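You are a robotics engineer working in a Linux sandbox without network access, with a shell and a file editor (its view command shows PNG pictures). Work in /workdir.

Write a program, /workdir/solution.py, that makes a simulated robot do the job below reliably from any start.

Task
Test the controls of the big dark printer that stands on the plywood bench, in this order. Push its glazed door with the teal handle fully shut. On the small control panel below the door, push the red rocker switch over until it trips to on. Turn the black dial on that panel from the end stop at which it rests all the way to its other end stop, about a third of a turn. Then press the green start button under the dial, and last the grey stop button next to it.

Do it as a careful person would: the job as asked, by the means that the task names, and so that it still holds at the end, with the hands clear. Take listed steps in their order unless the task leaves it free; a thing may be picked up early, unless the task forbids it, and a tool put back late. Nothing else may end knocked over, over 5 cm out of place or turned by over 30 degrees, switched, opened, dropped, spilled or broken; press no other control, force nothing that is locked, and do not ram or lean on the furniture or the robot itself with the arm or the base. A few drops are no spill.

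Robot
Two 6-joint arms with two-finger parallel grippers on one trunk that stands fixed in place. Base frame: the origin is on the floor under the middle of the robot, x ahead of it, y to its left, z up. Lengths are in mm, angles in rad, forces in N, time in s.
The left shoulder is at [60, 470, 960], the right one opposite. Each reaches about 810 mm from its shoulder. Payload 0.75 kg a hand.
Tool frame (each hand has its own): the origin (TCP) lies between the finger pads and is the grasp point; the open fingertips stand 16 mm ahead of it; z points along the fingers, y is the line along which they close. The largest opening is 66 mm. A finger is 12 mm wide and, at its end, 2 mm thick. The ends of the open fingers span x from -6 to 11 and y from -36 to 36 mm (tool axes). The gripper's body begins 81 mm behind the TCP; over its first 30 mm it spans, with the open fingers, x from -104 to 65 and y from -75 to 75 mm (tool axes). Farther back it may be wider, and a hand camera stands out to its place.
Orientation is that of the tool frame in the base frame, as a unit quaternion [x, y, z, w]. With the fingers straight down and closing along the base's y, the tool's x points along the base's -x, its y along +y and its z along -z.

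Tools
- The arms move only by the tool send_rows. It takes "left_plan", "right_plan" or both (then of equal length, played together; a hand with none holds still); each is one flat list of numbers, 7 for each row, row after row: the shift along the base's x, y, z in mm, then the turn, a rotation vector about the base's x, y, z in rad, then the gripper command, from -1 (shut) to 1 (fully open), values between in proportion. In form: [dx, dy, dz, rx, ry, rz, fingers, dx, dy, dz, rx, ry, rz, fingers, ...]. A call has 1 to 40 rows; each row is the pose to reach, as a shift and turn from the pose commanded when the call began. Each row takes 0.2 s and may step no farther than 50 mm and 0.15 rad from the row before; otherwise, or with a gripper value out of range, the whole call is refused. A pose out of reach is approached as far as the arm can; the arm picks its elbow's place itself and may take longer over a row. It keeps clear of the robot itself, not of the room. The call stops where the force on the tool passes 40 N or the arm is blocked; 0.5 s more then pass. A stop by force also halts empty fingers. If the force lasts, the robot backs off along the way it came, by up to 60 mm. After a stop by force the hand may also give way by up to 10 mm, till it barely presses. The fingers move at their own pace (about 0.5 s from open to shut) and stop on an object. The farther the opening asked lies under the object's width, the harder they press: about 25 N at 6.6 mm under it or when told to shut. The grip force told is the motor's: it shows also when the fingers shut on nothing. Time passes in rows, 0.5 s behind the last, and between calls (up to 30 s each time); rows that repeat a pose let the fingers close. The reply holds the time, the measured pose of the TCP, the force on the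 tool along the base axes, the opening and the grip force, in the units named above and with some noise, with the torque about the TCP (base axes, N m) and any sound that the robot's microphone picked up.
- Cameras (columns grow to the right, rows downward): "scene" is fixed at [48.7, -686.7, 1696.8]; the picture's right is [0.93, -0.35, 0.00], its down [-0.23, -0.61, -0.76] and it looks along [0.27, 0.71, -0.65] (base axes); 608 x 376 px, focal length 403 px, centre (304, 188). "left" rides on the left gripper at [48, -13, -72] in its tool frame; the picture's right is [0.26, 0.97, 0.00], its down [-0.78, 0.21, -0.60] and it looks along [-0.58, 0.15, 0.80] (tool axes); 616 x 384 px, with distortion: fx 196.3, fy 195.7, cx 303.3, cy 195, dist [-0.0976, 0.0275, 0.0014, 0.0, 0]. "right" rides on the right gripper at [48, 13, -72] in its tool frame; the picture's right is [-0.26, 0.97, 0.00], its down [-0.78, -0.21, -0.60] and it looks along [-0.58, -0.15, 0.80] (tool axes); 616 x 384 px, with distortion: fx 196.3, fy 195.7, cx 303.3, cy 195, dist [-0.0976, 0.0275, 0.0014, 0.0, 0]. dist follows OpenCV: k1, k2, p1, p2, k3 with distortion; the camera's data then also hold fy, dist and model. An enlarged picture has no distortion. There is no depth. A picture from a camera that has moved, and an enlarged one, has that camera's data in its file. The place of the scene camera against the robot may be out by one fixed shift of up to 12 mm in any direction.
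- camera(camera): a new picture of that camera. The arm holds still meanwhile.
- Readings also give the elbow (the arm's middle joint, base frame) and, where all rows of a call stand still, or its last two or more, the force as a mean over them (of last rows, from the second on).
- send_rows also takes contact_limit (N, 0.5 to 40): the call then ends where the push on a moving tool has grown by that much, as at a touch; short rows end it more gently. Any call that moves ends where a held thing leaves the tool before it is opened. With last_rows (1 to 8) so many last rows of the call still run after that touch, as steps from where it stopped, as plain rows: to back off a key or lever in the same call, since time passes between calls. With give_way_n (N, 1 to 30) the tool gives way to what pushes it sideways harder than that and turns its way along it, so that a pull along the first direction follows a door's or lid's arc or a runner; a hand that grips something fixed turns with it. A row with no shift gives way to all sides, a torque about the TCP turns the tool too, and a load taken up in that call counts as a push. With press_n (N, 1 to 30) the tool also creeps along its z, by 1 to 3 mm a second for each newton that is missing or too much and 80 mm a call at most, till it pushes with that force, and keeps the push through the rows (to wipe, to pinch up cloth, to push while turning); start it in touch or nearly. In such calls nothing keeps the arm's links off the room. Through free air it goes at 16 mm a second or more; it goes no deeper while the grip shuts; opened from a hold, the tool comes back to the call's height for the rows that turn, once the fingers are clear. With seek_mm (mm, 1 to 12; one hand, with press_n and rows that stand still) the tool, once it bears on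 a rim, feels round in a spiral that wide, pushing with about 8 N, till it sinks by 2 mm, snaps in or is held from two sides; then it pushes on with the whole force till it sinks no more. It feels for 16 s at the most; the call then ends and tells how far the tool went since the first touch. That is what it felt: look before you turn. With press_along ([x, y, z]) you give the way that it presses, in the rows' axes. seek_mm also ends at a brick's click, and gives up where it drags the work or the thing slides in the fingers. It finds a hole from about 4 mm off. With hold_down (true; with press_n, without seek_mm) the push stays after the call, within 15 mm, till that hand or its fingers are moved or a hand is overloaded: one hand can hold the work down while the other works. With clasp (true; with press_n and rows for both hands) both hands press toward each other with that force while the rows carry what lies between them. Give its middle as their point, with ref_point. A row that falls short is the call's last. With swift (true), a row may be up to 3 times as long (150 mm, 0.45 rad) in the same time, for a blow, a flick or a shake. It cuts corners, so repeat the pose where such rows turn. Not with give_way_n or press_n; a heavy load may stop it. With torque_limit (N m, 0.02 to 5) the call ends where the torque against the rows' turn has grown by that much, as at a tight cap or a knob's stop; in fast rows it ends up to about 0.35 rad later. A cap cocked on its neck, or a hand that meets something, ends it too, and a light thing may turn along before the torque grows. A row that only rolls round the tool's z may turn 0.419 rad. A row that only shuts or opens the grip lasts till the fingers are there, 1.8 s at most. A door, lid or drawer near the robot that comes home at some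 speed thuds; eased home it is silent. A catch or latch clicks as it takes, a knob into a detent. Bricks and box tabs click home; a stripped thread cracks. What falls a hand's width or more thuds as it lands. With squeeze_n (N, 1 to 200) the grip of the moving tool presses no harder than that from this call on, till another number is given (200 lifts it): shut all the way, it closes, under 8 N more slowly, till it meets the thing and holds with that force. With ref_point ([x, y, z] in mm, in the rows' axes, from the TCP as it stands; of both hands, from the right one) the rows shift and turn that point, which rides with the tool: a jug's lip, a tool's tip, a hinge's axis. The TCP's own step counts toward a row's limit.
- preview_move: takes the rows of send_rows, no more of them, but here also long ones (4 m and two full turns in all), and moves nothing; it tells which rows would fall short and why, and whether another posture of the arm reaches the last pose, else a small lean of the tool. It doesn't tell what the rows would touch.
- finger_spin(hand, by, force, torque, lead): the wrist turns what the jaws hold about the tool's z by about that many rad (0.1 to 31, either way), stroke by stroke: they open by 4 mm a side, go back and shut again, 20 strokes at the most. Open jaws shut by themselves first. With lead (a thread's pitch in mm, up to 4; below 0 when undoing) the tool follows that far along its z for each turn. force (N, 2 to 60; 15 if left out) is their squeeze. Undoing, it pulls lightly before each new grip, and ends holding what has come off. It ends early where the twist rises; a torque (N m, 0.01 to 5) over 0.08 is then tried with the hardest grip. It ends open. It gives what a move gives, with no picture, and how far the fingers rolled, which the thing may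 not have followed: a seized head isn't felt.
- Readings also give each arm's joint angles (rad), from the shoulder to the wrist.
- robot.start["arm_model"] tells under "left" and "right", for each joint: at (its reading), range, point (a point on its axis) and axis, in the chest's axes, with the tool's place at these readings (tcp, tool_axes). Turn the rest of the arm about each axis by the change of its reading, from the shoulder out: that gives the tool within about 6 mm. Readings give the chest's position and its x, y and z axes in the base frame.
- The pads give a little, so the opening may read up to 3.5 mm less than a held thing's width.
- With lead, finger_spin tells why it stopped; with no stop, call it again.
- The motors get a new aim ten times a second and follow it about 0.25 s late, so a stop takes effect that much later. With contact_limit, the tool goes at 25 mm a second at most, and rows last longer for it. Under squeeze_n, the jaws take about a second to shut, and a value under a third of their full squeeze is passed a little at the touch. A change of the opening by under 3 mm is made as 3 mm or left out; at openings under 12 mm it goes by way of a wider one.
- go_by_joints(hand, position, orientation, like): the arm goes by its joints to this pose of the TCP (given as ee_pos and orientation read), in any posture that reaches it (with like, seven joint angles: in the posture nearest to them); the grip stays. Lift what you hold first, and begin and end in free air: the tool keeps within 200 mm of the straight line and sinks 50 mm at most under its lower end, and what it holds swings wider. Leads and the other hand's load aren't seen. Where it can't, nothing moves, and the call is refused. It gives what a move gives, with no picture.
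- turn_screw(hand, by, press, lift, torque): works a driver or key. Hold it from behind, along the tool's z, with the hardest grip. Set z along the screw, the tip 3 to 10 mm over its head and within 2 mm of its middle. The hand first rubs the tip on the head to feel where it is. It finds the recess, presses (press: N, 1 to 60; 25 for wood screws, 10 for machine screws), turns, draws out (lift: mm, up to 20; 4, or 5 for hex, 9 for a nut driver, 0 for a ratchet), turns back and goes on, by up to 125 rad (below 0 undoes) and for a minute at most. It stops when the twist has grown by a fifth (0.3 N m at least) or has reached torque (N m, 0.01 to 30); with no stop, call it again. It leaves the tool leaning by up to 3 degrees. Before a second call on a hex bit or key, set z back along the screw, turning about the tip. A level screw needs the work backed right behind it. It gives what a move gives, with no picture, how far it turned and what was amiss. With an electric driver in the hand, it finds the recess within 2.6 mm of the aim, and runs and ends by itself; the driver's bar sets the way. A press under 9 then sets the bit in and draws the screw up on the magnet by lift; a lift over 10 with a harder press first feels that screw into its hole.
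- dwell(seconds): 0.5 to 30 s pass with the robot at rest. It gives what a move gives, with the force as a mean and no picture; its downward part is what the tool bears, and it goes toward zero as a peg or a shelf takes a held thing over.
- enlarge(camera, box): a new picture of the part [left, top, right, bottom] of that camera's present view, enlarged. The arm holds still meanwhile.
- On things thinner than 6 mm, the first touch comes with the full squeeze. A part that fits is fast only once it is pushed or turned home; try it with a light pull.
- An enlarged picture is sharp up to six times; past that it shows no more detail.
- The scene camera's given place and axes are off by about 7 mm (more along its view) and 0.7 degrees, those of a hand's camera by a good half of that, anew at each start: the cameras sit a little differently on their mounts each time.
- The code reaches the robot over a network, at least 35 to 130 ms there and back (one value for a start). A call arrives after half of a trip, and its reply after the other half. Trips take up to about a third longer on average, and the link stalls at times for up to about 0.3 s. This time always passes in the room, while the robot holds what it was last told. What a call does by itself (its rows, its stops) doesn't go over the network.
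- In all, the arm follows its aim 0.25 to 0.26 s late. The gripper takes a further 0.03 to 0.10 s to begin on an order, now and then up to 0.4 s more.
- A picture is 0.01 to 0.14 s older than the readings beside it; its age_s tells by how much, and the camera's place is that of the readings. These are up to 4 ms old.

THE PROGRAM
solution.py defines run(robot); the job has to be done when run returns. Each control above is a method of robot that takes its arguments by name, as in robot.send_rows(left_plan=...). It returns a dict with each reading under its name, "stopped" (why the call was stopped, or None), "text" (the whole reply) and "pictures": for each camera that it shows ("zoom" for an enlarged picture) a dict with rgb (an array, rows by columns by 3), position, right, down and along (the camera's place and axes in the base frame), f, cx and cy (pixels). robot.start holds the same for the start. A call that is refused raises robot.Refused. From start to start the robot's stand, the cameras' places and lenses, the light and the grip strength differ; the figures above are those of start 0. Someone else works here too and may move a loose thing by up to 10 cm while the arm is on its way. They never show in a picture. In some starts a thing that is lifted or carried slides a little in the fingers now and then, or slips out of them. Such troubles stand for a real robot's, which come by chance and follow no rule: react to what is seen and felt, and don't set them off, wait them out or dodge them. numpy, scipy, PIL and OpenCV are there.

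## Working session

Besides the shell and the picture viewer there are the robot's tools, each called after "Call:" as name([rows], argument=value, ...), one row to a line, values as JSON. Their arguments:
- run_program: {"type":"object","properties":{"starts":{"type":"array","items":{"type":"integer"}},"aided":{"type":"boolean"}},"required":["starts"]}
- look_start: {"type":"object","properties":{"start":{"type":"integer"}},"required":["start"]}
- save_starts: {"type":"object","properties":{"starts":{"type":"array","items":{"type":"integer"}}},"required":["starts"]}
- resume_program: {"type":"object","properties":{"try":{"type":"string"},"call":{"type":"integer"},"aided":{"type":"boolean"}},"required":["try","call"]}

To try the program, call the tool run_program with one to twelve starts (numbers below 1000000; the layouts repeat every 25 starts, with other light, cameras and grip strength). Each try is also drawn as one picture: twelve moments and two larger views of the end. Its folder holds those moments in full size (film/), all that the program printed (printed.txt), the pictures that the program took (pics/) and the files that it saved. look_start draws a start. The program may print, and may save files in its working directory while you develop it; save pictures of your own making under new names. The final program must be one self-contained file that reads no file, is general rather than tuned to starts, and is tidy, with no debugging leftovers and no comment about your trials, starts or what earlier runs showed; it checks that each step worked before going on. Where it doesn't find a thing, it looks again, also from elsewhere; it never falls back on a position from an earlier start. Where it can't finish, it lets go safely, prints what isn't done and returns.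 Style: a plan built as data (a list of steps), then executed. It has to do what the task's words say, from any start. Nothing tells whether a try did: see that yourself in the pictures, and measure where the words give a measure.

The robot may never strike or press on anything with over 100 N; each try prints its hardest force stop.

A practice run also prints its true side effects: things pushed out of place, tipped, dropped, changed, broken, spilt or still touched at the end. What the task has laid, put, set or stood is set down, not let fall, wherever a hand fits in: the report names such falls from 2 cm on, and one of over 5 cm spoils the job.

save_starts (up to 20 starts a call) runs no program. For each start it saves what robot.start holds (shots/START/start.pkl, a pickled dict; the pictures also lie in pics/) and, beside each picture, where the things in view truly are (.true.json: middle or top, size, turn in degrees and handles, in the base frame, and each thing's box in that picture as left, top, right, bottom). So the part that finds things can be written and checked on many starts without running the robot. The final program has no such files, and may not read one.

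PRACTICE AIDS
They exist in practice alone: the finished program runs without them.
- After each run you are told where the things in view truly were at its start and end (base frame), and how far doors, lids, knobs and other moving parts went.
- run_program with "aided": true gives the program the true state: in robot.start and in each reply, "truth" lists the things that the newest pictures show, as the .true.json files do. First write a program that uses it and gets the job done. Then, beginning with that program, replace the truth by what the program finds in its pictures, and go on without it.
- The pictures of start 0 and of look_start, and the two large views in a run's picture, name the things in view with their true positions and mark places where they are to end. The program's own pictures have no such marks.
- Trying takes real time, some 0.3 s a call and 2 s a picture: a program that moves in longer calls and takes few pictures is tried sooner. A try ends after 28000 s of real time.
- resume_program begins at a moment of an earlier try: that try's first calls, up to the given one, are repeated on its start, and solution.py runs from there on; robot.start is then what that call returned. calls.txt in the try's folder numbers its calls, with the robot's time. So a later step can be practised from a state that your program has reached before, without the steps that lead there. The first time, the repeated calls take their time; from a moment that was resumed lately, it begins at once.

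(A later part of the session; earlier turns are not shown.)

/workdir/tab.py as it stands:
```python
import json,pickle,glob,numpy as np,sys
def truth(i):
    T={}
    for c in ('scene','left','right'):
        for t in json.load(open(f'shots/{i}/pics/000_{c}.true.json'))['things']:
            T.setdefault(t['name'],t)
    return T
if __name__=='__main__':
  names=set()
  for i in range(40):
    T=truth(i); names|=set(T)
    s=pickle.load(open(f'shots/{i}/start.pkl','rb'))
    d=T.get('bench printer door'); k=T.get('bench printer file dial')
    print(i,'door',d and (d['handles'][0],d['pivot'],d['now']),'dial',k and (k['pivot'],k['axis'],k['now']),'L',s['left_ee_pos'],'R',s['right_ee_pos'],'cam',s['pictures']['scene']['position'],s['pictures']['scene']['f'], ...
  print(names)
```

```bash
cd /workdir; python3 -c "
from tab import *
for i in range(40):
    T=truth(i)
    for n in ('bench printer power switch',):
        if n in T: print(i,T[n], T.get('bench printer file dial',{}).get('pivot'))
for i in range(40):
    T=truth(i)
    for n in ('bench printer gantry','bench printer print head'):
        if n in T: print(i,T[n])
" | head -30; python3 -c "
import pickle, numpy as np
from PIL import Image
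for g in range(0,40,8):
    ims=[pickle.load(open(f'shots/{i}/start.pkl','rb'))['pictures']['scene']['rgb'] for i in range(g,g+8)]
    Image.fromarray(np.vstack([np.hstack(ims[i:i+2]) for i in (0,2,4,6)])).save(f'v/sc{g}.png')
"
```

```text
1 {'name': 'bench printer power switch', 'centre': [453.0, 166.0, 832.0], 'handles': [[450.0, 166.0, 833.0]], 'moves': 'turns', 'axis': [0.0, 1.0, 0.0], 'pivot': [457.0, 166.0, 832.0], 'now': -12.0, 'shut_open': [-12.0, 12.0]} [460.0, 54.0, 844.0]
2 {'name': 'bench printer power switch', 'centre': [553.0, 116.0, 832.0], 'handles': [[550.0, 116.0, 833.0]], 'moves': 'turns', 'axis': [0.0, 1.0, 0.0], 'pivot': [557.0, 116.0, 832.0], 'now': -12.0, 'shut_open': [-12.0, 12.0]} [560.0, 4.0, 844.0]
3 {'name': 'bench printer power switch', 'centre': [503.0, 216.0, 832.0], 'handles': [[500.0, 216.0, 833.0]], 'moves': 'turns', 'axis': [0.0, 1.0, 0.0], 'pivot': [507.0, 216.0, 832.0], 'now': -12.0, 'shut_open': [-12.0, 12.0]} [510.0, 104.0, 844.0]
4 {'name': 'bench printer power switch', 'centre': [453.0, 166.0, 832.0], 'handles': [[450.0, 166.0, 833.0]], 'moves': 'turns', 'axis': [0.0, 1.0, 0.0], 'pivot': [457.0, 166.0, 832.0], 'now': -12.0, 'shut_open': [-12.0, 12.0], 'box': [377, 256, 382, 267]} [460.0, 54.0, 844.0]
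5 {'name': 'bench printer power switch', 'centre': [503.0, 116.0, 832.0], 'handles': [[500.0, 116.0, 833.0]], 'moves': 'turns', 'axis': [0.0, 1.0, 0.0], 'pivot': [507.0, 116.0, 832.0], 'now': -12.0, 'shut_open': [-12.0, 12.0], 'box': [357, 168, 362, 177]} [510.0, 4.0, 844.0]
6 {'name': 'bench printer power switch', 'centre': [503.0, 216.0, 832.0], 'handles': [[500.0, 216.0, 833.0]], 'moves': 'turns', 'axis': [0.0, 1.0, 0.0], 'pivot': [507.0, 216.0, 832.0], 'now': -12.0, 'shut_open': [-12.0, 12.0], 'box': [374, 249, 379, 260]} [510.0, 104.0, 844.0]
7 {'name': 'bench printer power switch', 'centre': [453.0, 166.0, 832.0], 'handles': [[450.0, 166.0, 833.0]], 'moves': 'turns', 'axis': [0.0, 1.0, 0.0], 'pivot': [457.0, 166.0, 832.0], 'now': -12.0, 'shut_open': [-12.0, 12.0]} [460.0, 54.0, 844.0]
8 {'name': 'bench printer power switch', 'centre': [503.0, 116.0, 832.0], 'handles': [[500.0, 116.0, 833.0]], 'moves': 'turns', 'axis': [0.0, 1.0, 0.0], 'pivot': [507.0, 116.0, 832.0], 'now': -12.0, 'shut_open': [-12.0, 12.0], 'box': [345, 187, 350, 196]} [510.0, 4.0, 844.0]
9 {'name': 'bench printer power switch', 'centre': [503.0, 216.0, 832.0], 'handles': [[500.0, 216.0, 833.0]], 'moves': 'turns', 'axis': [0.0, 1.0, 0.0], 'pivot': [507.0, 216.0, 832.0], 'now': -12.0, 'shut_open': [-12.0, 12.0], 'box': [382, 257, 387, 268]} [510.0, 104.0, 844.0]
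10 {'name': 'bench printer power switch', 'centre': [453.0, 166.0, 832.0], 'handles': [[450.0, 166.0, 833.0]], 'moves': 'turns', 'axis': [0.0, 1.0, 0.0], 'pivot': [457.0, 166.0, 832.0], 'now': -12.0, 'shut_open': [-12.0, 12.0], 'box': [370, 234, 376, 245]} [460.0, 54.0, 844.0]
11 {'name': 'bench printer power switch', 'centre': [503.0, 166.0, 832.0], 'handles': [[500.0, 166.0, 833.0]], 'moves': 'turns', 'axis': [0.0, 1.0, 0.0], 'pivot': [507.0, 166.0, 832.0], 'now': -12.0, 'shut_open': [-12.0, 12.0], 'box': [396, 257, 401, 269]} [510.0, 54.0, 844.0]
12 {'name': 'bench printer power switch', 'centre': [503.0, 216.0, 832.0], 'handles': [[500.0, 216.0, 833.0]], 'moves': 'turns', 'axis': [0.0, 1.0, 0.0], 'pivot': [507.0, 216.0, 832.0], 'now': -12.0, 'shut_open': [-12.0, 12.0]} [510.0, 104.0, 844.0]
13 {'name': 'bench printer power switch', 'centre': [453.0, 166.0, 832.0], 'handles': [[450.0, 166.0, 833.0]], 'moves': 'turns', 'axis': [0.0, 1.0, 0.0], 'pivot': [457.0, 166.0, 832.0], 'now': -12.0, 'shut_open': [-12.0, 12.0], 'box': [293, 174, 298, 184]} [460.0, 54.0, 844.0]
14 {'name': 'bench printer power switch', 'centre': [503.0, 166.0, 832.0], 'handles': [[500.0, 166.0, 833.0]], 'moves': 'turns', 'axis': [0.0, 1.0, 0.0], 'pivot': [507.0, 166.0, 832.0], 'now': -12.0, 'shut_open': [-12.0, 12.0], 'box': [304, 236, 309, 247]} [510.0, 54.0, 844.0]
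15 {'name': 'bench printer power switch', 'centre': [453.0, 166.0, 832.0], 'handles': [[450.0, 166.0, 833.0]], 'moves': 'turns', 'axis': [0.0, 1.0, 0.0], 'pivot': [457.0, 166.0, 832.0], 'now': -12.0, 'shut_open': [-12.0, 12.0]} [460.0, 54.0, 844.0]
16 {'name': 'bench printer power switch', 'centre': [503.0, 166.0, 832.0], 'handles': [[500.0, 166.0, 833.0]], 'moves': 'turns', 'axis': [0.0, 1.0, 0.0], 'pivot': [507.0, 166.0, 832.0], 'now': -12.0, 'shut_open': [-12.0, 12.0]} [510.0, 54.0, 844.0]
17 {'name': 'bench printer power switch', 'centre': [453.0, 166.0, 832.0], 'handles': [[450.0, 166.0, 833.0]], 'moves': 'turns', 'axis': [0.0, 1.0, 0.0], 'pivot': [457.0, 166.0, 832.0], 'now': -12.0, 'shut_open': [-12.0, 12.0], 'box': [394, 263, 400, 275]} [460.0, 54.0, 844.0]
18 {'name': 'bench printer power switch', 'centre': [503.0, 166.0, 832.0], 'handles': [[500.0, 166.0, 833.0]], 'moves': 'turns', 'axis': [0.0, 1.0, 0.0], 'pivot': [507.0, 166.0, 832.0], 'now': -12.0, 'shut_open': [-12.0, 12.0], 'box': [313, 199, 318, 209]} [510.0, 54.0, 844.0]
19 {'name': 'bench printer power switch', 'centre': [453.0, 116.0, 832.0], 'handles': [[450.0, 116.0, 833.0]], 'moves': 'turns', 'axis': [0.0, 1.0, 0.0], 'pivot': [457.0, 116.0, 832.0], 'now': -12.0, 'shut_open': [-12.0, 12.0], 'box': [346, 188, 351, 198]} [460.0, 4.0, 844.0]
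20 {'name': 'bench printer power switch', 'centre': [453.0, 116.0, 832.0], 'handles': [[450.0, 116.0, 833.0]], 'moves': 'turns', 'axis': [0.0, 1.0, 0.0], 'pivot': [457.0, 116.0, 832.0], 'now': -12.0, 'shut_open': [-12.0, 12.0], 'box': [363, 180, 367, 189]} [460.0, 4.0, 844.0]
21 {'name': 'bench printer power switch', 'centre': [503.0, 116.0, 832.0], 'handles': [[500.0, 116.0, 833.0]], 'moves': 'turns', 'axis': [0.0, 1.0, 0.0], 'pivot': [507.0, 116.0, 832.0], 'now': -12.0, 'shut_open': [-12.0, 12.0], 'box': [336, 155, 340, 164]} [510.0, 4.0, 844.0]
22 {'name': 'bench printer power switch', 'centre': [553.0, 116.0, 832.0], 'handles': [[550.0, 116.0, 833.0]], 'moves': 'turns', 'axis': [0.0, 1.0, 0.0], 'pivot': [557.0, 116.0, 832.0], 'now': -12.0, 'shut_open': [-12.0, 12.0], 'box': [364, 245, 370, 256]} [560.0, 4.0, 844.0]
24 {'name': 'bench printer power switch', 'centre': [503.0, 116.0, 832.0], 'handles': [[500.0, 116.0, 833.0]], 'moves': 'turns', 'axis': [0.0, 1.0, 0.0], 'pivot': [507.0, 116.0, 832.0], 'now': -12.0, 'shut_open': [-12.0, 12.0]} [510.0, 4.0, 844.0]
25 {'name': 'bench printer power switch', 'centre': [503.0, 216.0, 832.0], 'handles': [[500.0, 216.0, 833.0]], 'moves': 'turns', 'axis': [0.0, 1.0, 0.0], 'pivot': [507.0, 216.0, 832.0], 'now': -12.0, 'shut_open': [-12.0, 12.0]} [510.0, 104.0, 844.0]
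26 {'name': 'bench printer power switch', 'centre': [453.0, 166.0, 832.0], 'handles': [[450.0, 166.0, 833.0]], 'moves': 'turns', 'axis': [0.0, 1.0, 0.0], 'pivot': [457.0, 166.0, 832.0], 'now': -12.0, 'shut_open': [-12.0, 12.0], 'box': [382, 246, 388, 257]} [460.0, 54.0, 844.0]
27 {'name': 'bench printer power switch', 'centre': [553.0, 116.0, 832.0], 'handles': [[550.0, 116.0, 833.0]], 'moves': 'turns', 'axis': [0.0, 1.0, 0.0], 'pivot': [557.0, 116.0, 832.0], 'now': -12.0, 'shut_open': [-12.0, 12.0], 'box': [370, 238, 376, 249]} [560.0, 4.0, 844.0]
28 {'name': 'bench printer power switch', 'centre': [503.0, 216.0, 832.0], 'handles': [[500.0, 216.0, 833.0]], 'moves': 'turns', 'axis': [0.0, 1.0, 0.0], 'pivot': [507.0, 216.0, 832.0], 'now': -12.0, 'shut_open': [-12.0, 12.0], 'box': [388, 262, 393, 274]} [510.0, 104.0, 844.0]
29 {'name': 'bench printer power switch', 'centre': [453.0, 166.0, 832.0], 'handles': [[450.0, 166.0, 833.0]], 'moves': 'turns', 'axis': [0.0, 1.0, 0.0], 'pivot': [457.0, 166.0, 832.0], 'now': -12.0, 'shut_open': [-12.0, 12.0], 'box': [357, 218, 363, 228]} [460.0, 54.0, 844.0]
30 {'name': 'bench printer power switch', 'centre': [503.0, 116.0, 832.0], 'handles': [[500.0, 116.0, 833.0]], 'moves': 'turns', 'axis': [0.0, 1.0, 0.0], 'pivot': [507.0, 116.0, 832.0], 'now': -12.0, 'shut_open': [-12.0, 12.0]} [510.0, 4.0, 844.0]
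31 {'name': 'bench printer power switch', 'centre': [503.0, 216.0, 832.0], 'handles': [[500.0, 216.0, 833.0]], 'moves': 'turns', 'axis': [0.0, 1.0, 0.0], 'pivot': [507.0, 216.0, 832.0], 'now': -12.0, 'shut_open': [-12.0, 12.0], 'box': [375, 275, 380, 285]} [510.0, 104.0, 844.0]Exception ignored on flushing sys.stdout:
BrokenPipeError: [Errno 32] Broken pipe
```

View /workdir/v/sc8.png

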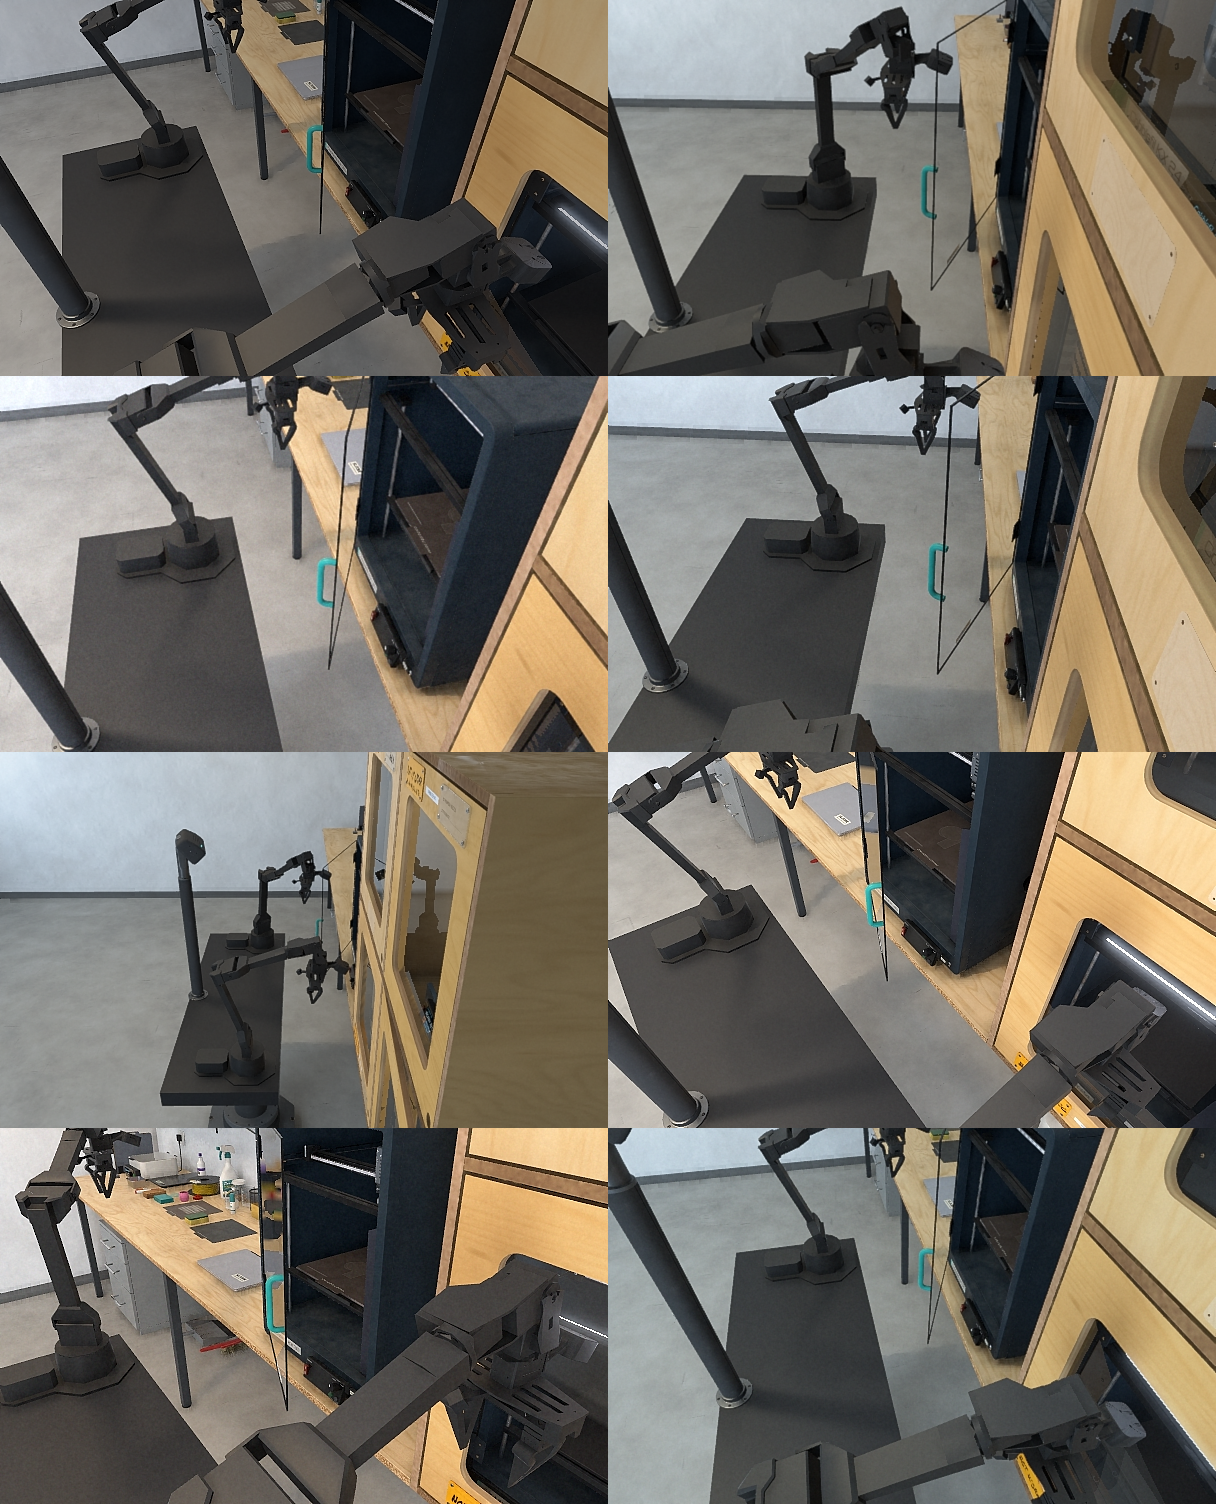

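```bash
cd /workdir; cat > kin.py <<'E'
import pickle, numpy as np
from scipy.spatial.transform import Rotation as Rot
from scipy.optimize import least_squares
S=pickle.load(open('/workdir/shots/1/start.pkl','rb'))
M=S['arm_model']['left']
def fk(q,M=M,pts=False):
    R=np.eye(3); t=np.array([0,0,960.])
    P=[]
    for i in range(7):
        a=np.array(M['axis'][i]); p=np.array(M['point'][i])
        P.append(R@p+t)
        if not a.any(): continue
        Ri=Rot.from_rotvec(a/np.linalg.norm(a)*(q[i]-M['at'][i])).as_matrix()
        t=R@(p-Ri@p)+t; R=R@Ri
    out=(R@np.array(M['tcp'])+t, R@np.array(M['tool_axes']).T)
    return out+(np.array(P),) if pts else out
def tool(pitch,yaw=0,roll=0):
    R0=np.array([[0,0,1],[0,1,0],[-1,0,0.]])
    return Rot.from_euler('ZY',[yaw,pitch],degrees=True).as_matrix()@R0@Rot.from_euler('z',roll,degrees=True).as_matrix()
def ik(p,R,q0):
    idx=[0,1,3,4,5,6]
    lo=np.array(M['range'])[idx,0]; hi=np.array(M['range'])[idx,1]
    def f(x):
        q=np.zeros(7); q[idx]=x
        a,b=fk(q)
        return np.r_[a-p,200*Rot.from_matrix(b@R.T).as_rotvec()]
    r=least_squares(f,np.clip(np.array(q0)[idx],lo+1e-3,hi-1e-3),bounds=(lo,hi))
    q=np.zeros(7); q[idx]=r.x
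    return q,np.linalg.norm(r.fun)
if __name__=='__main__':
    np.set_printoptions(precision=2,suppress=True,linewidth=150)
    print(M)
    q0=M['at']
    for name,p,R in [('back',(200,350,1100),tool(60,-30)),('look',(220,200,1050),tool(36,-20)),('look',(230,150,1050),tool(30,-10)),('door0',(260,100,1110),tool(10,-20)),('door1',(520,60,1110),tool(10,-10)),('door1',(570,-40,1110),tool(10,-15)),
       ('dial',(490,104,848),tool(16,0)),('dial',(440,4,848),tool(16,0)),('dial',(540,4,848),tool(16,0)),('dialpre',(340,104,880),tool(16,0)),('sw',(440,166,835),tool(16,0)),('sw',(490,216,835),tool(16,0))]:
        q,e=ik(np.array(p),R,q0); q0=q
        print(name,p,q,round(e,1),fk(q,pts=True)[2][[3,5]].round().tolist())
E
python3 kin.py
```

```text
{'at': [0.00175, -0.33615, 0.0, 1.58528, 0.0, 1.90066, 0.00209], 'range': [[-3.05433, 3.05433], [-1.81514, 1.22173], [0.0, 0.0], [0.03491, 3.10669], [-3.05433, 3.05433], [-1.8326, 2.19911], [-3.05433, 3.05433]], 'point': [[60.0, 470.0, -48.0], [60.0, 470.0, 0.0], [60.0, 470.0, 0.0], [17.3, 470.1, 302.9], [207.0, 469.7, 366.1], [301.9, 469.6, 397.7], [301.0, 469.6, 292.9]], 'axis': [[0.0, 0.0, -1.0], [0.0018, 1.0, 0.0], [0.0, 0.0, 0.0], [0.0018, 1.0, 0.0], [-0.9487, 0.0017, -0.3161], [0.0018, 1.0, -0.0001], [0.0084, 0.0, 1.0]], 'slides': [False, False, False, False, False, False, False], 'tcp': [300.3, 469.6, 197.9], 'tool_axes': [[-1.0, -0.0011, 0.0076], [-0.0011, 1.0, 0.0], [-0.0076, 0.0, -1.0]]}
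back (200, 350, 1100) [ 0.92 -0.91  0.    2.2  -0.2   1.36  0.39] 0.0 [[-62.0, 629.0, 1191.0], [114.0, 400.0, 1273.0]]
look (220, 200, 1050) [ 1.53 -0.43  0.    2.31 -1.01  1.08  1.6 ] 0.0 [[57.0, 541.0, 1257.0], [68.0, 255.0, 1167.0]]
look (230, 150, 1050) [ 1.57 -0.15  0.    2.12 -1.13  1.23  1.84] 0.0 [[60.0, 457.0, 1266.0], [60.0, 180.0, 1150.0]]
door0 (260, 100, 1110) [ 1.52 -0.1   0.    2.09 -1.56  1.14  1.94] 0.0 [[61.0, 442.0, 1265.0], [75.0, 167.0, 1145.0]]
door1 (520, 60, 1110) [ 0.95  0.39  0.    1.42 -1.56  0.76  1.73] 0.0 [[158.0, 332.0, 1215.0], [326.0, 94.0, 1145.0]]
door1 (570, -40, 1110) [ 0.96  0.82  0.    0.67 -1.22  0.74  1.25] 0.0 [[209.0, 256.0, 1120.0], [380.0, 11.0, 1145.0]]
dial (490, 104, 848) [ 0.99  0.76  0.    1.71 -1.86  1.    2.47] 0.0 [[196.0, 261.0, 1137.0], [298.0, 104.0, 903.0]]
dial (440, 4, 848) [ 1.19  0.91  0.    1.36 -1.59  1.1   2.22] 0.0 [[162.0, 216.0, 1097.0], [248.0, 4.0, 903.0]]
dial (540, 4, 848) [ 1.02  1.05  0.    1.06 -1.6   0.96  2.04] 0.0 [[213.0, 223.0, 1057.0], [348.0, 4.0, 903.0]]
dialpre (340, 104, 880) [ 1.33  0.55  0.    1.99 -1.6   1.21  2.52] 0.0 [[109.0, 267.0, 1184.0], [148.0, 104.0, 935.0]]
sw (440, 166, 835) [ 1.02  0.65  0.    2.05 -1.97  1.09  2.72] 0.0 [[181.0, 274.0, 1162.0], [248.0, 166.0, 890.0]]
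sw (490, 216, 835) [ 0.82  0.64  0.    2.09 -2.18  1.03  2.79] 0.0 [[215.0, 304.0, 1165.0], [298.0, 216.0, 890.0]]
```

```bash
cd /workdir; cat > base.py <<'E'
import pickle, numpy as np
from scipy.spatial.transform import Rotation as Rot
np.set_printoptions(precision=2,suppress=True,linewidth=160)
def tool(pitch,yaw=0,roll=0):
    R0=np.array([[0,0,1],[0,-1,0],[1,0,0.]])
    return Rot.from_euler('ZY',[yaw,pitch],degrees=True).as_matrix()@R0@Rot.from_euler('z',roll,degrees=True).as_matrix()
class Arm:
    def __init__(s,robot):
        s.robot=robot; s.r=robot.start; s.grip=1.0; s.log=[]
    def note(s,r,tag=''):
        s.r=r
        print(tag,'t',r['time'],'p',r['left_ee_pos'],'F',r['left_ft_force'],'T',r['left_torque'],'w',r['left_grip_width'],r['left_grip_force'],'q',r['left_joint angles'],'stop',r['stopped'],{k:v for k,v in r.items() if not k.startswith(('left_','right_','chest','text','pictures','truth','time','stopped','arm_model'))}, list(r.get('pictures',{})))
        return r
    @property
    def p(s): return np.array(s.r['left_ee_pos'])
    @property
    def R(s): return Rot.from_quat(s.r['left_orientation']).as_matrix()
    def shift(s,d,rv=(0,0,0),step=25,rstep=0.1,hold=1,**k):
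        d=np.array(d,float); rv=np.array(rv,float)
        n=int(min(40-hold,max(1,np.ceil(np.linalg.norm(d)/step),np.ceil(np.linalg.norm(rv)/rstep))))
        rows=[[*(d*min(i,n)/n),*(rv*min(i,n)/n),s.grip] for i in range(1,n+1+hold)]
        return s.note(s.robot.send_rows(left_plan=[float(x) for r in rows for x in r],**k),'shift')
    def move(s,p,R=None,**k):
        rv=(0,0,0) if R is None else Rot.from_matrix(R@s.R.T).as_rotvec()
        return s.shift(np.array(p)-s.p,rv,**k)
    def joints(s,p,R,like=None):
        k={} if like is None else {'like':like}
        return s.note(s.robot.go_by_joints(hand='left',position=[float(x) for x in p],orientation=Rot.from_matrix(R).as_quat().tolist(),**k),'joints')
    def look(s,cam='left',tag='',box=None):
        r=s.robot.camera(camera=cam) if box is None else s.robot.enlarge(camera=cam,box=box)
        s.log.append((tag,cam,r)); pickle.dump(s.log,open('log.pkl','wb'))
        return r
E
cat > body.py <<'E'
def run(robot):
    a=Arm(robot)
    a.grip=-1
    a.move((200,470,1170))
    print(a.r['text'])
    a.joints((190,230,1120),tool(0,-20),[1.5,-0.5,0,2.3,-1.5,1.1,-1.3])
    print(a.r['text'])
    a.look(); r=a.look('scene')
    print(r['text'], r.keys())
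    a.move((200,130,1120),tool(0,-10))
    a.look(); a.look('scene')
    a.move((240,130,1020),tool(15,0))
    a.look(); a.look('scene')
    a.look(box=[200,20,420,160])
E
cat base.py body.py > solution.py
```

```text
(no output)
```

Call:
run_program(starts=[1], aided=true)

```text
start 1: the program ran to its end; ended at 8 s after 11 calls; force stops 0; side effects: none; picture: runs/004_start1/film.png
truly, at the start (base frame, mm): bench printer door middle [389.0, 208.0, 1142.0], turned to 25.0 degrees (shut 0.0, open 120.0); bench printer power switch middle [453.0, 166.0, 832.0], turned to -12.0 degrees (shut -12.0, open 12.0); bench printer file dial middle [451.0, 54.0, 846.0], turned to -60.0 degrees (shut -60.0, open 60.0); bench printer start button middle [452.0, 64.0, 820.0], slid to -0.0 (shut 0.0, open 2.0); bench printer stop button middle [452.0, 43.0, 820.0], slid to -0.0 (shut 0.0, open 2.0); lower left cabinet door middle [440.0, -518.0, 1094.0], turned to 0.0 degrees (shut 0.0, open 112.0); printer two door middle [490.0, -491.0, 1095.0], turned to 0.0 degrees (shut 0.0, open 88.0); printer two print head middle [635.0, -581.0, 1240.0], slid to 0.0 (shut -216.0, open 26.0); printer two gantry middle [670.0, -486.0, 1220.0], slid to 0.0 (shut -70.0, open 210.0); printer two heated bed middle [675.0, -473.0, 935.0], slid to -0.0 (shut -54.0, open 214.0); bench printer gantry middle [625.0, 193.0, 1297.0], slid to 0.0 (shut -35.0, open 325.0)
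truly, at the end (base frame, mm): bench printer door middle [389.0, 208.0, 1142.0], turned to 25.0 degrees (shut 0.0, open 120.0); bench printer power switch middle [453.0, 166.0, 832.0], turned to -12.0 degrees (shut -12.0, open 12.0); bench printer file dial middle [451.0, 54.0, 846.0], turned to -60.0 degrees (shut -60.0, open 60.0); bench printer start button middle [452.0, 64.0, 820.0], slid to -0.0 (shut 0.0, open 2.0); bench printer stop button middle [452.0, 43.0, 820.0], slid to -0.0 (shut 0.0, open 2.0); lower left cabinet door middle [440.0, -518.0, 1094.0], turned to 0.0 degrees (shut 0.0, open 112.0); printer two door middle [490.0, -491.0, 1095.0], turned to 0.0 degrees (shut 0.0, open 88.0); memory stick middle [473.0, 4.0, 851.0], turned 90.0 degrees; printer two print head middle [635.0, -581.0, 1240.0], slid to 0.0 (shut -216.0, open 26.0); printer two gantry middle [670.0, -486.0, 1220.0], slid to 0.0 (shut -70.0, open 210.0); printer two heated bed middle [675.0, -473.0, 935.0], slid to -0.0 (shut -54.0, open 214.0)
truly, parts that move: bench printer door turns from 0 (shut) to 120 (open) degrees: 25 at the start, 25 to 25 on the way, 25 at the end; bench printer power switch turns from -12 (shut) to 12 (open) degrees: -12 at the start, -12 to -12 on the way, -12 at the end; bench printer file dial turns from -60 (shut) to 60 (open) degrees: -60 at the start, -60 to -60 on the way, -60 at the end; bench printer start button slides from 0 (shut) to 2 (open) mm: -0 at the start, -0 to -0 on the way, -0 at the end; bench printer stop button slides from 0 (shut) to 2 (open) mm: -0 at the start, -0 to -0 on the way, -0 at the end; lower left cabinet door turns from 0 (shut) to 112 (open) degrees: 0 at the start, 0 to 0 on the way, 0 at the end; printer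 two door turns from 0 (shut) to 88 (open) degrees: 0 at the start, 0 to 0 on the way, 0 at the end; printer two print head slides from -216 (shut) to 26 (open) mm: 0 at the start, 0 to 0 on the way, 0 at the end
shift t 1.8 p [204.0, 469.9, 1172.1] F [8.1, 0.7, 8.3] T [0.07, -0.32, 0.06] w 0.0 19.5 q [-0.002, -0.613, 0.0, 1.728, 0.002, 2.035, 0.0] stop None {"left joints allow a turn about the tool's z of": [2.967, -2.967]} []
time: 1.8
left_ee_pos: [204.0, 469.9, 1172.1]
left_orientation: [-0.001, 1.0, -0.001, -0.004]
left_ft_force: [8.1, 0.7, 8.3]
left_torque: [0.07, -0.32, 0.06]
left_grip_width: 0.0
left_grip_force: 19.5
left_joint angles: [-0.002, -0.613, 0.0, 1.728, 0.002, 2.035, 0.0]
left_elbow: [-63.9, 469.9, 1240.1]
right_ee_pos: [300.2, -469.4, 1158.9]
right_orientation: [-0.002, 1.0, 0.001, -0.003]
right_ft_force: [-1.2, -0.7, -1.6]
right_torque: [0.12, -0.31, 0.05]
right_grip_width: 66.0
right_grip_force: 0.0
right_joint angles: [0.0, -0.337, 0.0, 1.583, 0.002, 1.901, -0.003]
right_elbow: [17.0, -469.9, 1263.0]
left joints allow a turn about the tool's z of: [2.967, -2.967]
chest position: [-0.0, -0.0, 959.9]
chest axes: [[1.0, 0.0, 0.0], [0.0, 1.0, 0.0], [0.0, 0.0, 1.0]]
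joints t 4.6 p [191.5, 231.7, 1119.9] F [-0.8, -0.8, 5.8] T [-0.05, 0.01, 0.33] w 0.0 19.4 q [1.89, -0.489, 0.0, 2.512, -1.567, 1.552, -1.114] stop None {} []
time: 4.6
left_ee_pos: [191.5, 231.7, 1119.9]
left_orientation: [0.702, -0.117, 0.692, 0.12]
left_ft_force: [-0.8, -0.8, 5.8]
left_torque: [-0.05, 0.01, 0.33]
left_grip_width: 0.0
left_grip_force: 19.4
left_joint angles: [1.89, -0.489, 0.0, 2.512, -1.567, 1.552, -1.114]
left_elbow: [88.1, 553.9, 1253.0]
right_ee_pos: [300.2, -469.4, 1158.9]
right_orientation: [-0.003, 1.0, 0.001, -0.003]
right_ft_force: [0.2, -1.3, -1.9]
right_torque: [0.09, -0.23, 0.05]
right_grip_width: 66.0
right_grip_force: 0.0
right_joint angles: [0.0, -0.337, 0.0, 1.583, 0.002, 1.901, -0.003]
right_elbow: [17.0, -469.9, 1263.0]
chest position: [-0.0, -0.0, 959.9]
chest axes: [[1.0, 0.0, 0.0], [0.0, 1.0, 0.0], [0.0, 0.0, 1.0]]
taken dict_keys(['stopped', 'text', 'taken', 'truth', 'pictures'])
shift t 6.5 p [197.8, 129.7, 1113.6] F [2.2, 12.1, -1.7] T [0.07, 0.16, -0.32] w 0.0 19.6 q [1.761, -0.04, 0.0, 2.133, -1.578, 1.573, -1.072] stop None {"left joints allow a turn about the tool's z of": [1.92, -4.014]} []
shift t 8.3 p [239.5, 131.2, 1022.9] F [-0.7, 12.9, -0.5] T [0.05, -0.26, 0.16] w 0.0 20.0 q [1.611, 0.129, 0.0, 2.072, -1.337, 1.459, -0.951] stop None {"left joints allow a turn about the tool's z of": [2.094, -4.014]} []
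```

```bash
cd /workdir; ls -R runs/004_start1 | head -60; cat runs/004_start1/calls.txt; cat > mont.py <<'E'
import sys,numpy as np
from PIL import Image
def mont(files,out,cols=2,scale=1.0,gamma=1.0):
    ims=[Image.open(f).convert('RGB') if isinstance(f,str) else Image.fromarray(f) for f in files]
    ims=[i.resize((int(i.width*scale),int(i.height*scale)),Image.BICUBIC) for i in ims]
    w=max(i.width for i in ims); h=max(i.height for i in ims)
    rows=(len(ims)+cols-1)//cols
    o=Image.new('RGB',(w*cols,h*rows))
    for k,i in enumerate(ims): o.paste(i,(w*(k%cols),h*(k//cols)))
    if gamma!=1: o=Image.fromarray((255*(np.array(o)/255.)**gamma).astype('uint8'))
    o.save(out)
if __name__=='__main__':
    mont(sys.argv[4:],sys.argv[1],int(sys.argv[2]),1.0,float(sys.argv[3]))
E
python3 mont.py v/m.png 2 1 $(ls runs/004_start1/pics/*.png | grep -v 000_)
```

```text
runs/004_start1:
calls.txt
film
film.png
log.pkl
pics
printed.txt
solution.py

runs/004_start1/film:
00_0s.png
01_0s.png
02_5s.png
03_5s.png
04_5s.png
05_7s.png
06_7s.png
07_8s.png
08_8s.png
09_8s.png
10_8s.png
11_8s.png

runs/004_start1/pics:
000_left.json
000_left.png
000_right.json
000_right.png
000_scene.json
000_scene.png
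003_left.json
003_left.png
004_scene.json
004_scene.png
006_left.json
006_left.png
007_scene.json
007_scene.png
009_left.json
009_left.png
010_scene.json
010_scene.png
011_zoom.json
011_zoom.png
1 1.8 s send_rows
2 4.6 s go_by_joints
3 4.7 s camera
4 4.7 s camera
5 6.5 s send_rows
6 6.5 s camera
7 6.6 s camera
8 8.3 s send_rows
9 8.4 s camera
10 8.4 s camera
11 8.5 s enlarge
```

View /workdir/v/m.png

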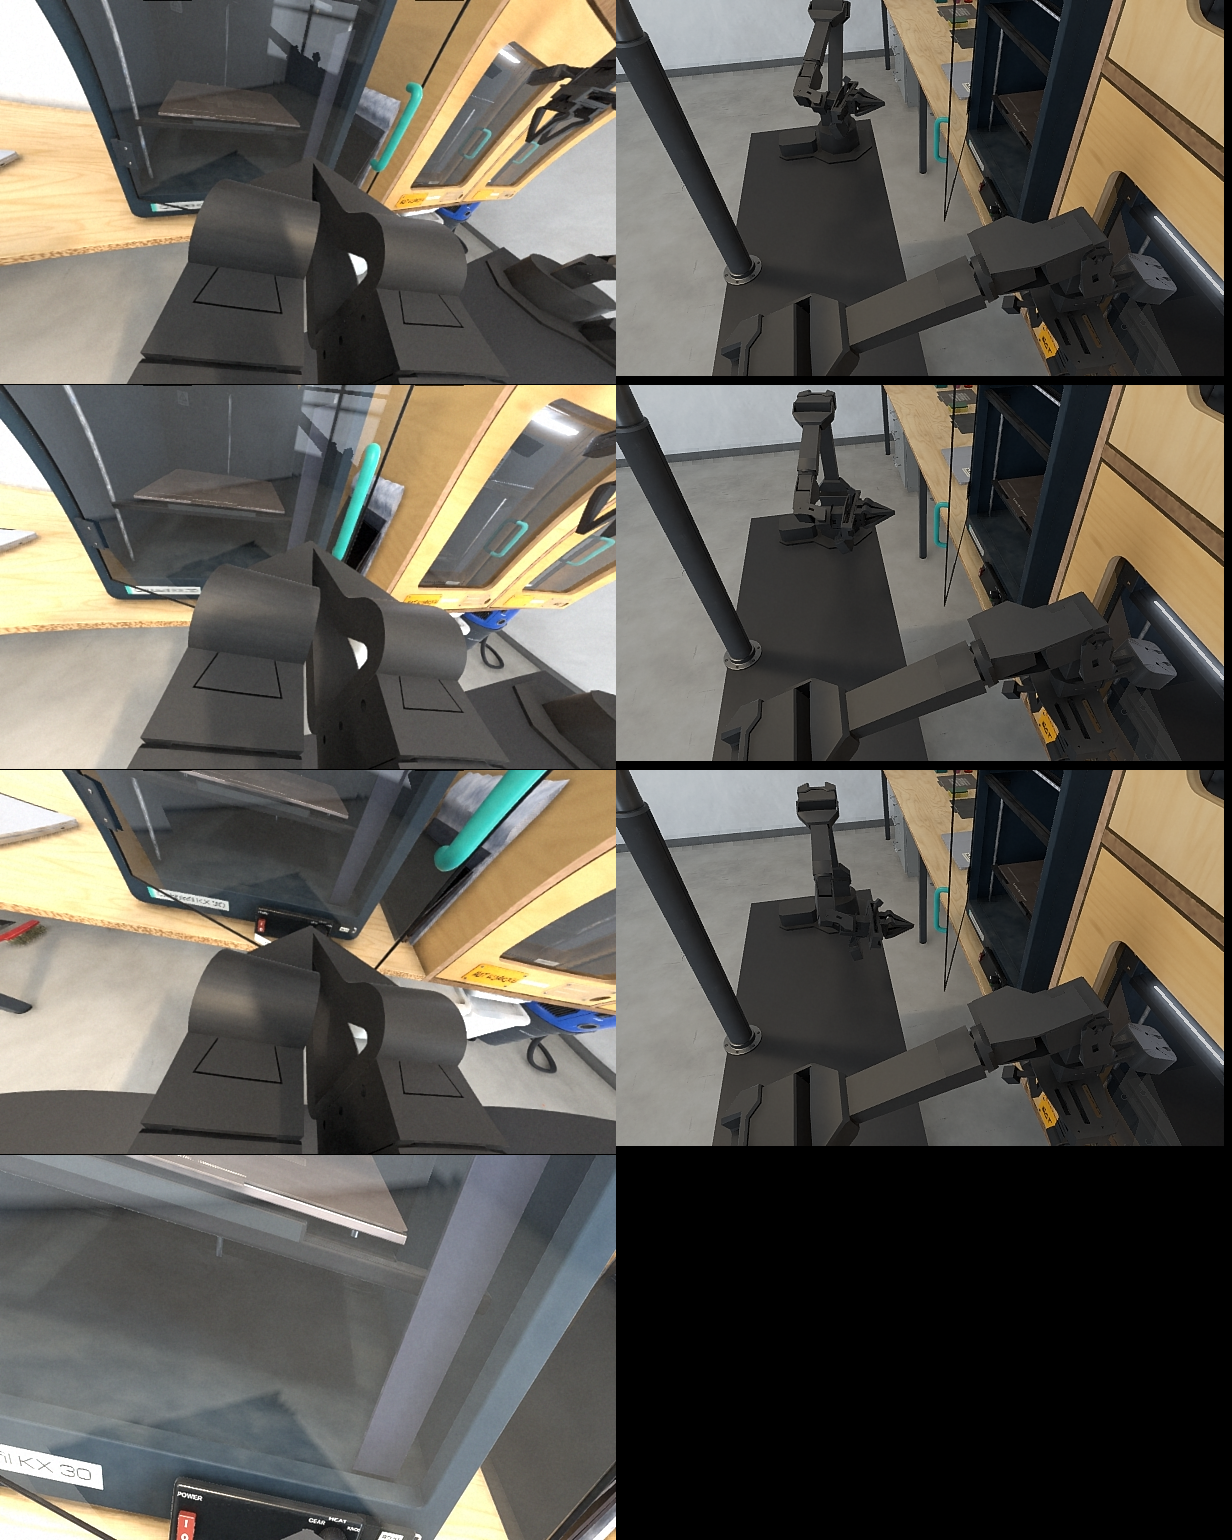

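```bash
cd /workdir; cat > body.py <<'E'
def thing(r,n):
    t=r['truth']
    t=t['things'] if isinstance(t,dict) else t
    for x in t:
        if x['name']==n: return x
def run(robot):
    a=Arm(robot)
    print(type(robot.start['truth']))
    D=thing(robot.start,'bench printer door'); piv=np.array(D['pivot'])
    dial=piv+[-18,-350,-24]
    a.grip=-1
    a.move((200,470,1170))
    a.joints((190,piv[1]-280,1120),tool(0,-10),[1.5,-0.5,0,2.3,-1.5,1.1,-1.3])
    a.look(); a.look(box=[280,20,460,200])
    R=tool(10,-12)
    def at(deg,off=0):
        t=np.radians(deg)
        tip=np.array([piv[0],piv[1],1100])+340*np.array([-np.sin(t),-np.cos(t),0])+off*np.array([-np.cos(t),np.sin(t),0])
        return tip-16*R[:,2]
    a.move(at(25,30),R)
    a.look()
    for deg in (25,22,18,14,10,6,4,3,2,1,0,-1,-2,-3):
        r=a.move(at(deg),R,step=6,contact_limit=25)
        print(r['text'].split('\n')[0], [l for l in r['text'].split('\n') if 'sound' in l or 'hear' in l])
        if deg in (18,4,2,0,-2) or r['stopped']:
            l=a.look('scene'); print('   door',deg,thing(l,'bench printer door')['now'])
        if r['stopped']: print(r['text']); break
    a.look()
    a.move(at(0,120),R)
    a.look()
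    a.grip=1
    a.move(dial+[-150,55,70],tool(16,0))
    a.look(); a.look('scene')
    a.move(dial+[-90,55,10],tool(16,0))
    a.look(); a.look('scene')
    a.look(box=[180,60,430,220])
E
cat base.py body.py > solution.py
```

```text
(no output)
```

Call:
run_program(starts=[0], aided=true)

```text
start 0: the program ran to its end; ended at 33 s after 34 calls; force stops 1, the hardest at 40 N; side effects: none; picture: runs/005_start0/film.png
truly, at the start (base frame, mm): bench printer door middle [439.0, 258.0, 1142.0], turned to 25.0 degrees (shut 0.0, open 120.0); bench printer file dial middle [501.0, 104.0, 846.0], turned to -60.0 degrees (shut -60.0, open 60.0); bench printer start button middle [502.0, 114.0, 820.0], slid to -0.0 (shut 0.0, open 2.0); bench printer stop button middle [502.0, 93.0, 820.0], slid to -0.0 (shut 0.0, open 2.0); lower left cabinet door middle [490.0, -468.0, 1094.0], turned to 0.0 degrees (shut 0.0, open 112.0); printer two door middle [540.0, -441.0, 1095.0], turned to 0.0 degrees (shut 0.0, open 88.0)
truly, at the end (base frame, mm): bench printer door middle [530.0, 239.0, 1142.0], turned to -0.0 degrees (shut 0.0, open 120.0); bench printer power switch middle [503.0, 216.0, 832.0], turned to -12.0 degrees (shut -12.0, open 12.0); bench printer file dial middle [501.0, 104.0, 846.0], turned to -60.0 degrees (shut -60.0, open 60.0); bench printer start button middle [502.0, 114.0, 820.0], slid to -0.0 (shut 0.0, open 2.0); bench printer stop button middle [502.0, 93.0, 820.0], slid to -0.0 (shut 0.0, open 2.0); memory stick middle [523.0, 54.0, 851.0], turned 90.0 degrees; lower left cabinet door middle [490.0, -468.0, 1094.0], turned to 0.0 degrees (shut 0.0, open 112.0); printer two door middle [540.0, -441.0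, 1095.0], turned to 0.0 degrees (shut 0.0, open 88.0); bench printer heated bed middle [758.0, 254.0, 1002.0], slid to -0.0 (shut -114.0, open 223.0); large print sheet middle [751.0, 255.0, 1021.0], turned -90.0 degrees; smoked side pane middle [700.0, -135.0, 921.0], turned -90.0 degrees; black spare panel middle [697.0, -145.0, 901.0], turned -90.0 degrees; black spare panel middle [700.0, -153.0, 902.0], turned -90.0 degrees
truly, parts that move: bench printer door turns from 0 (shut) to 120 (open) degrees: 25 at the start, -0 to 25 on the way, -0 at the end; bench printer file dial turns from -60 (shut) to 60 (open) degrees: -60 at the start, -60 to -60 on the way, -60 at the end; bench printer start button slides from 0 (shut) to 2 (open) mm: -0 at the start, -0 to -0 on the way, -0 at the end; bench printer stop button slides from 0 (shut) to 2 (open) mm: -0 at the start, -0 to -0 on the way, -0 at the end; lower left cabinet door turns from 0 (shut) to 112 (open) degrees: 0 at the start, 0 to 0 on the way, 0 at the end; printer two door turns from 0 (shut) to 88 (open) degrees: 0 at the start, 0 to 0 on the way, 0 at the end; printer two print head slides from -216 (shut) to 26 (open) mm: 0 at the start, 0 to 0 on the way, 0 at the end; bench printer power switch turns from -12 (shut) to 12 (open) degrees: -12 at the start, -12 to -12 on the way, -12 at the end
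e: 24.3 []
   door 0 1.1
shift t 25.5 p [517.3, 115.8, 1102.8] F [-18.8, 12.4, -0.7] T [-0.13, -0.07, 0.4] w 0.0 17.2 q [0.869, 0.234, 0.0, 1.679, -1.737, 0.66, -1.23] stop None {"left joints allow a turn about the tool's z of": [1.745, -4.189], 'heard': 'click'} []
time: 25.5 ['heard: click']
shift t 26.7 p [517.7, 112.8, 1102.8] F [0.3, -1.9, 1.8] T [-0.06, 0.2, -0.31] w 0.0 0.0 q [0.869, 0.239, 0.0, 1.676, -1.744, 0.648, -1.225] stop stopped in row 3 (left hand): the force on the tool passed its limit at 40 N (the readings are from after the stop); the commanded pose is now the measured one {"left joints allow a turn about the tool's z of": [1.745, -4.189], 'stops so far': '1, the hardest at 40 N'} []
time: 26.7 []
   door -2 -0.0
time: 26.7
left_ee_pos: [517.7, 112.8, 1102.8]
left_orientation: [0.76, -0.083, 0.64, 0.072]
left_ft_force: [0.3, -1.9, 1.8]
left_torque: [-0.06, 0.2, -0.31]
left_grip_width: 0.0
left_grip_force: 0.0
left_joint angles: [0.869, 0.239, 0.0, 1.676, -1.744, 0.648, -1.225]
left_elbow: [143.0, 372.0, 1236.8]
right_ee_pos: [300.3, -469.9, 1158.6]
right_orientation: [0.0, 1.0, 0.002, -0.003]
right_ft_force: [0.9, 0.8, 1.1]
right_torque: [-0.02, 0.0, -0.02]
right_grip_width: 65.9
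right_grip_force: 0.1
right_joint angles: [-0.003, -0.337, 0.0, 1.583, 0.003, 1.901, -0.003]
right_elbow: [16.9, -470.0, 1263.0]
left joints allow a turn about the tool's z of: [1.745, -4.189]
chest position: [0.1, 0.1, 959.9]
chest axes: [[1.0, 0.0, 0.0], [0.0, 1.0, 0.0], [0.0, 0.0, 1.0]]
stops so far: 1, the hardest at 40 N
stopped in row 3 (left hand): the force on the tool passed its limit at 40 N (the readings are from after the stop); the commanded pose is now the measured one
shift t 28.8 p [395.8, 117.3, 1097.9] F [9.0, -12.9, -1.4] T [0.06, 0.03, -0.43] w 0.0 0.0 q [1.141, 0.038, 0.0, 1.958, -1.669, 0.923, -1.194] stop None {"left joints allow a turn about the tool's z of": [1.745, -4.189], 'stops so far': '1, the hardest at 40 N'} []
shift t 31.2 p [357.2, 163.9, 930.7] F [1.7, -0.6, 4.6] T [0.0, 0.29, -0.38] w 65.5 0.1 q [1.243, 0.316, 0.0, 2.208, -1.684, 1.171, -0.609] stop None {"left joints allow a turn about the tool's z of": [2.443, -3.665], 'stops so far': '1, the hardest at 40 N'} []
shift t 32.9 p [417.3, 162.7, 851.3] F [-6.5, 8.3, 7.4] T [0.06, -0.3, 0.29] w 65.5 0.1 q [1.077, 0.592, 0.0, 2.093, -1.895, 1.105, -0.459] stop None {"left joints allow a turn about the tool's z of": [2.443, -3.491], 'stops so far': '1, the hardest at 40 N'} []
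```

```bash
cd /workdir; cut -c1-175 runs/005_start0/printed.txt | head -48; python3 mont.py v/m.png 2 1 $(ls runs/005_start0/pics/*.png | grep -v 000_ | grep -v scene)
```

```text
<class 'list'>
shift t 2.8 p [201.7, 468.6, 1171.6] F [7.3, 1.8, 9.9] T [0.1, 0.42, -0.02] w 0.0 17.4 q [-0.01, -0.609, 0.0, 1.728, 0.016, 2.051, 0.0] stop None {"left joints allow a turn ab
joints t 5.5 p [191.4, 176.1, 1118.9] F [-0.1, 0.1, 5.6] T [-0.02, -0.04, 0.37] w 0.0 17.1 q [1.817, -0.173, 0.0, 2.25, -1.525, 1.639, -1.054] stop None {} []
shift t 7.9 p [339.0, 162.1, 1098.8] F [-5.9, 10.3, -2.3] T [-0.07, 0.01, 0.42] w 0.0 16.7 q [1.253, -0.166, 0.0, 2.189, -1.641, 1.012, -1.161] stop None {"left joints allow a
shift t 10.0 p [369.0, 148.6, 1103.0] F [-6.1, 10.3, -1.5] T [0.06, -0.24, 0.26] w 0.0 16.7 q [1.175, -0.093, 0.0, 2.1, -1.672, 0.948, -1.161] stop None {"left joints allow a 
time: 10.0 []
shift t 11.5 p [384.5, 142.7, 1101.0] F [-7.0, 9.4, -1.7] T [-0.03, -0.01, 0.33] w 0.0 17.5 q [1.138, -0.054, 0.0, 2.058, -1.679, 0.915, -1.161] stop None {"left joints allow 
time: 11.5 []
shift t 13.2 p [407.6, 133.3, 1102.3] F [-8.1, 11.0, -1.3] T [-0.08, -0.01, 0.39] w 0.0 17.3 q [1.089, 0.005, 0.0, 1.988, -1.698, 0.878, -1.159] stop None {"left joints allow 
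time: 13.2 []
   door 18 18.5
shift t 15.0 p [430.2, 126.5, 1102.3] F [-7.8, 10.1, -1.9] T [-0.07, -0.05, 0.38] w 0.0 17.0 q [1.038, 0.054, 0.0, 1.929, -1.721, 0.826, -1.164] stop None {"left joints allow 
time: 15.0 []
shift t 16.7 p [453.5, 123.0, 1103.4] F [-8.8, 9.2, -1.1] T [-0.13, -0.04, 0.4] w 0.0 17.2 q [0.986, 0.096, 0.0, 1.866, -1.724, 0.768, -1.189] stop None {"left joints allow a 
time: 16.7 []
shift t 18.4 p [476.8, 117.8, 1102.1] F [-9.7, 9.6, -1.3] T [-0.03, 0.02, 0.33] w 0.0 16.6 q [0.948, 0.155, 0.0, 1.794, -1.735, 0.738, -1.203] stop None {"left joints allow a 
time: 18.4 []
shift t 19.8 p [489.0, 118.0, 1102.7] F [-11.0, 10.2, -0.5] T [-0.09, -0.04, 0.39] w 0.0 17.5 q [0.922, 0.176, 0.0, 1.763, -1.74, 0.714, -1.203] stop None {"left joints allow 
time: 19.8 []
   door 4 4.8
shift t 20.9 p [495.0, 117.9, 1103.1] F [-9.6, 10.7, -2.2] T [0.07, -0.21, 0.29] w 0.0 17.5 q [0.909, 0.187, 0.0, 1.744, -1.73, 0.702, -1.223] stop None {"left joints allow a 
time: 20.9 []
shift t 21.9 p [500.3, 117.6, 1102.9] F [-10.4, 9.8, -0.9] T [0.02, -0.03, 0.37] w 0.0 16.7 q [0.895, 0.194, 0.0, 1.735, -1.738, 0.681, -1.22] stop None {"left joints allow a 
time: 21.9 []
   door 2 2.9
shift t 23.1 p [505.6, 117.0, 1103.1] F [-15.7, 14.7, -1.7] T [0.06, -0.21, 0.35] w 0.0 17.8 q [0.887, 0.208, 0.0, 1.717, -1.738, 0.672, -1.22] stop None {"left joints allow a
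time: 23.1 []
shift t 24.3 p [511.2, 115.9, 1102.9] F [-18.1, 14.6, -2.5] T [0.01, -0.17, 0.3] w 0.0 17.5 q [0.881, 0.223, 0.0, 1.695, -1.73, 0.67, -1.22] stop None {"left joints allow a tu
time: 24.3 []
   door 0 1.1
shift t 25.5 p [517.3, 115.8, 1102.8] F [-18.8, 12.4, -0.7] T [-0.13, -0.07, 0.4] w 0.0 17.2 q [0.869, 0.234, 0.0, 1.679, -1.737, 0.66, -1.23] stop None {"left joints allow a 
time: 25.5 ['heard: click']
shift t 26.7 p [517.7, 112.8, 1102.8] F [0.3, -1.9, 1.8] T [-0.06, 0.2, -0.31] w 0.0 0.0 q [0.869, 0.239, 0.0, 1.676, -1.744, 0.648, -1.225] stop stopped in row 3 (left hand):
time: 26.7 []
   door -2 -0.0
time: 26.7
left_ee_pos: [517.7, 112.8, 1102.8]
left_orientation: [0.76, -0.083, 0.64, 0.072]
left_ft_force: [0.3, -1.9, 1.8]
left_torque: [-0.06, 0.2, -0.31]
left_grip_width: 0.0
left_grip_force: 0.0
left_joint angles: [0.869, 0.239, 0.0, 1.676, -1.744, 0.648, -1.225]
left_elbow: [143.0, 372.0, 1236.8]
right_ee_pos: [300.3, -469.9, 1158.6]
right_orientation: [0.0, 1.0, 0.002, -0.003]
right_ft_force: [0.9, 0.8, 1.1]
right_torque: [-0.02, 0.0, -0.02]
```

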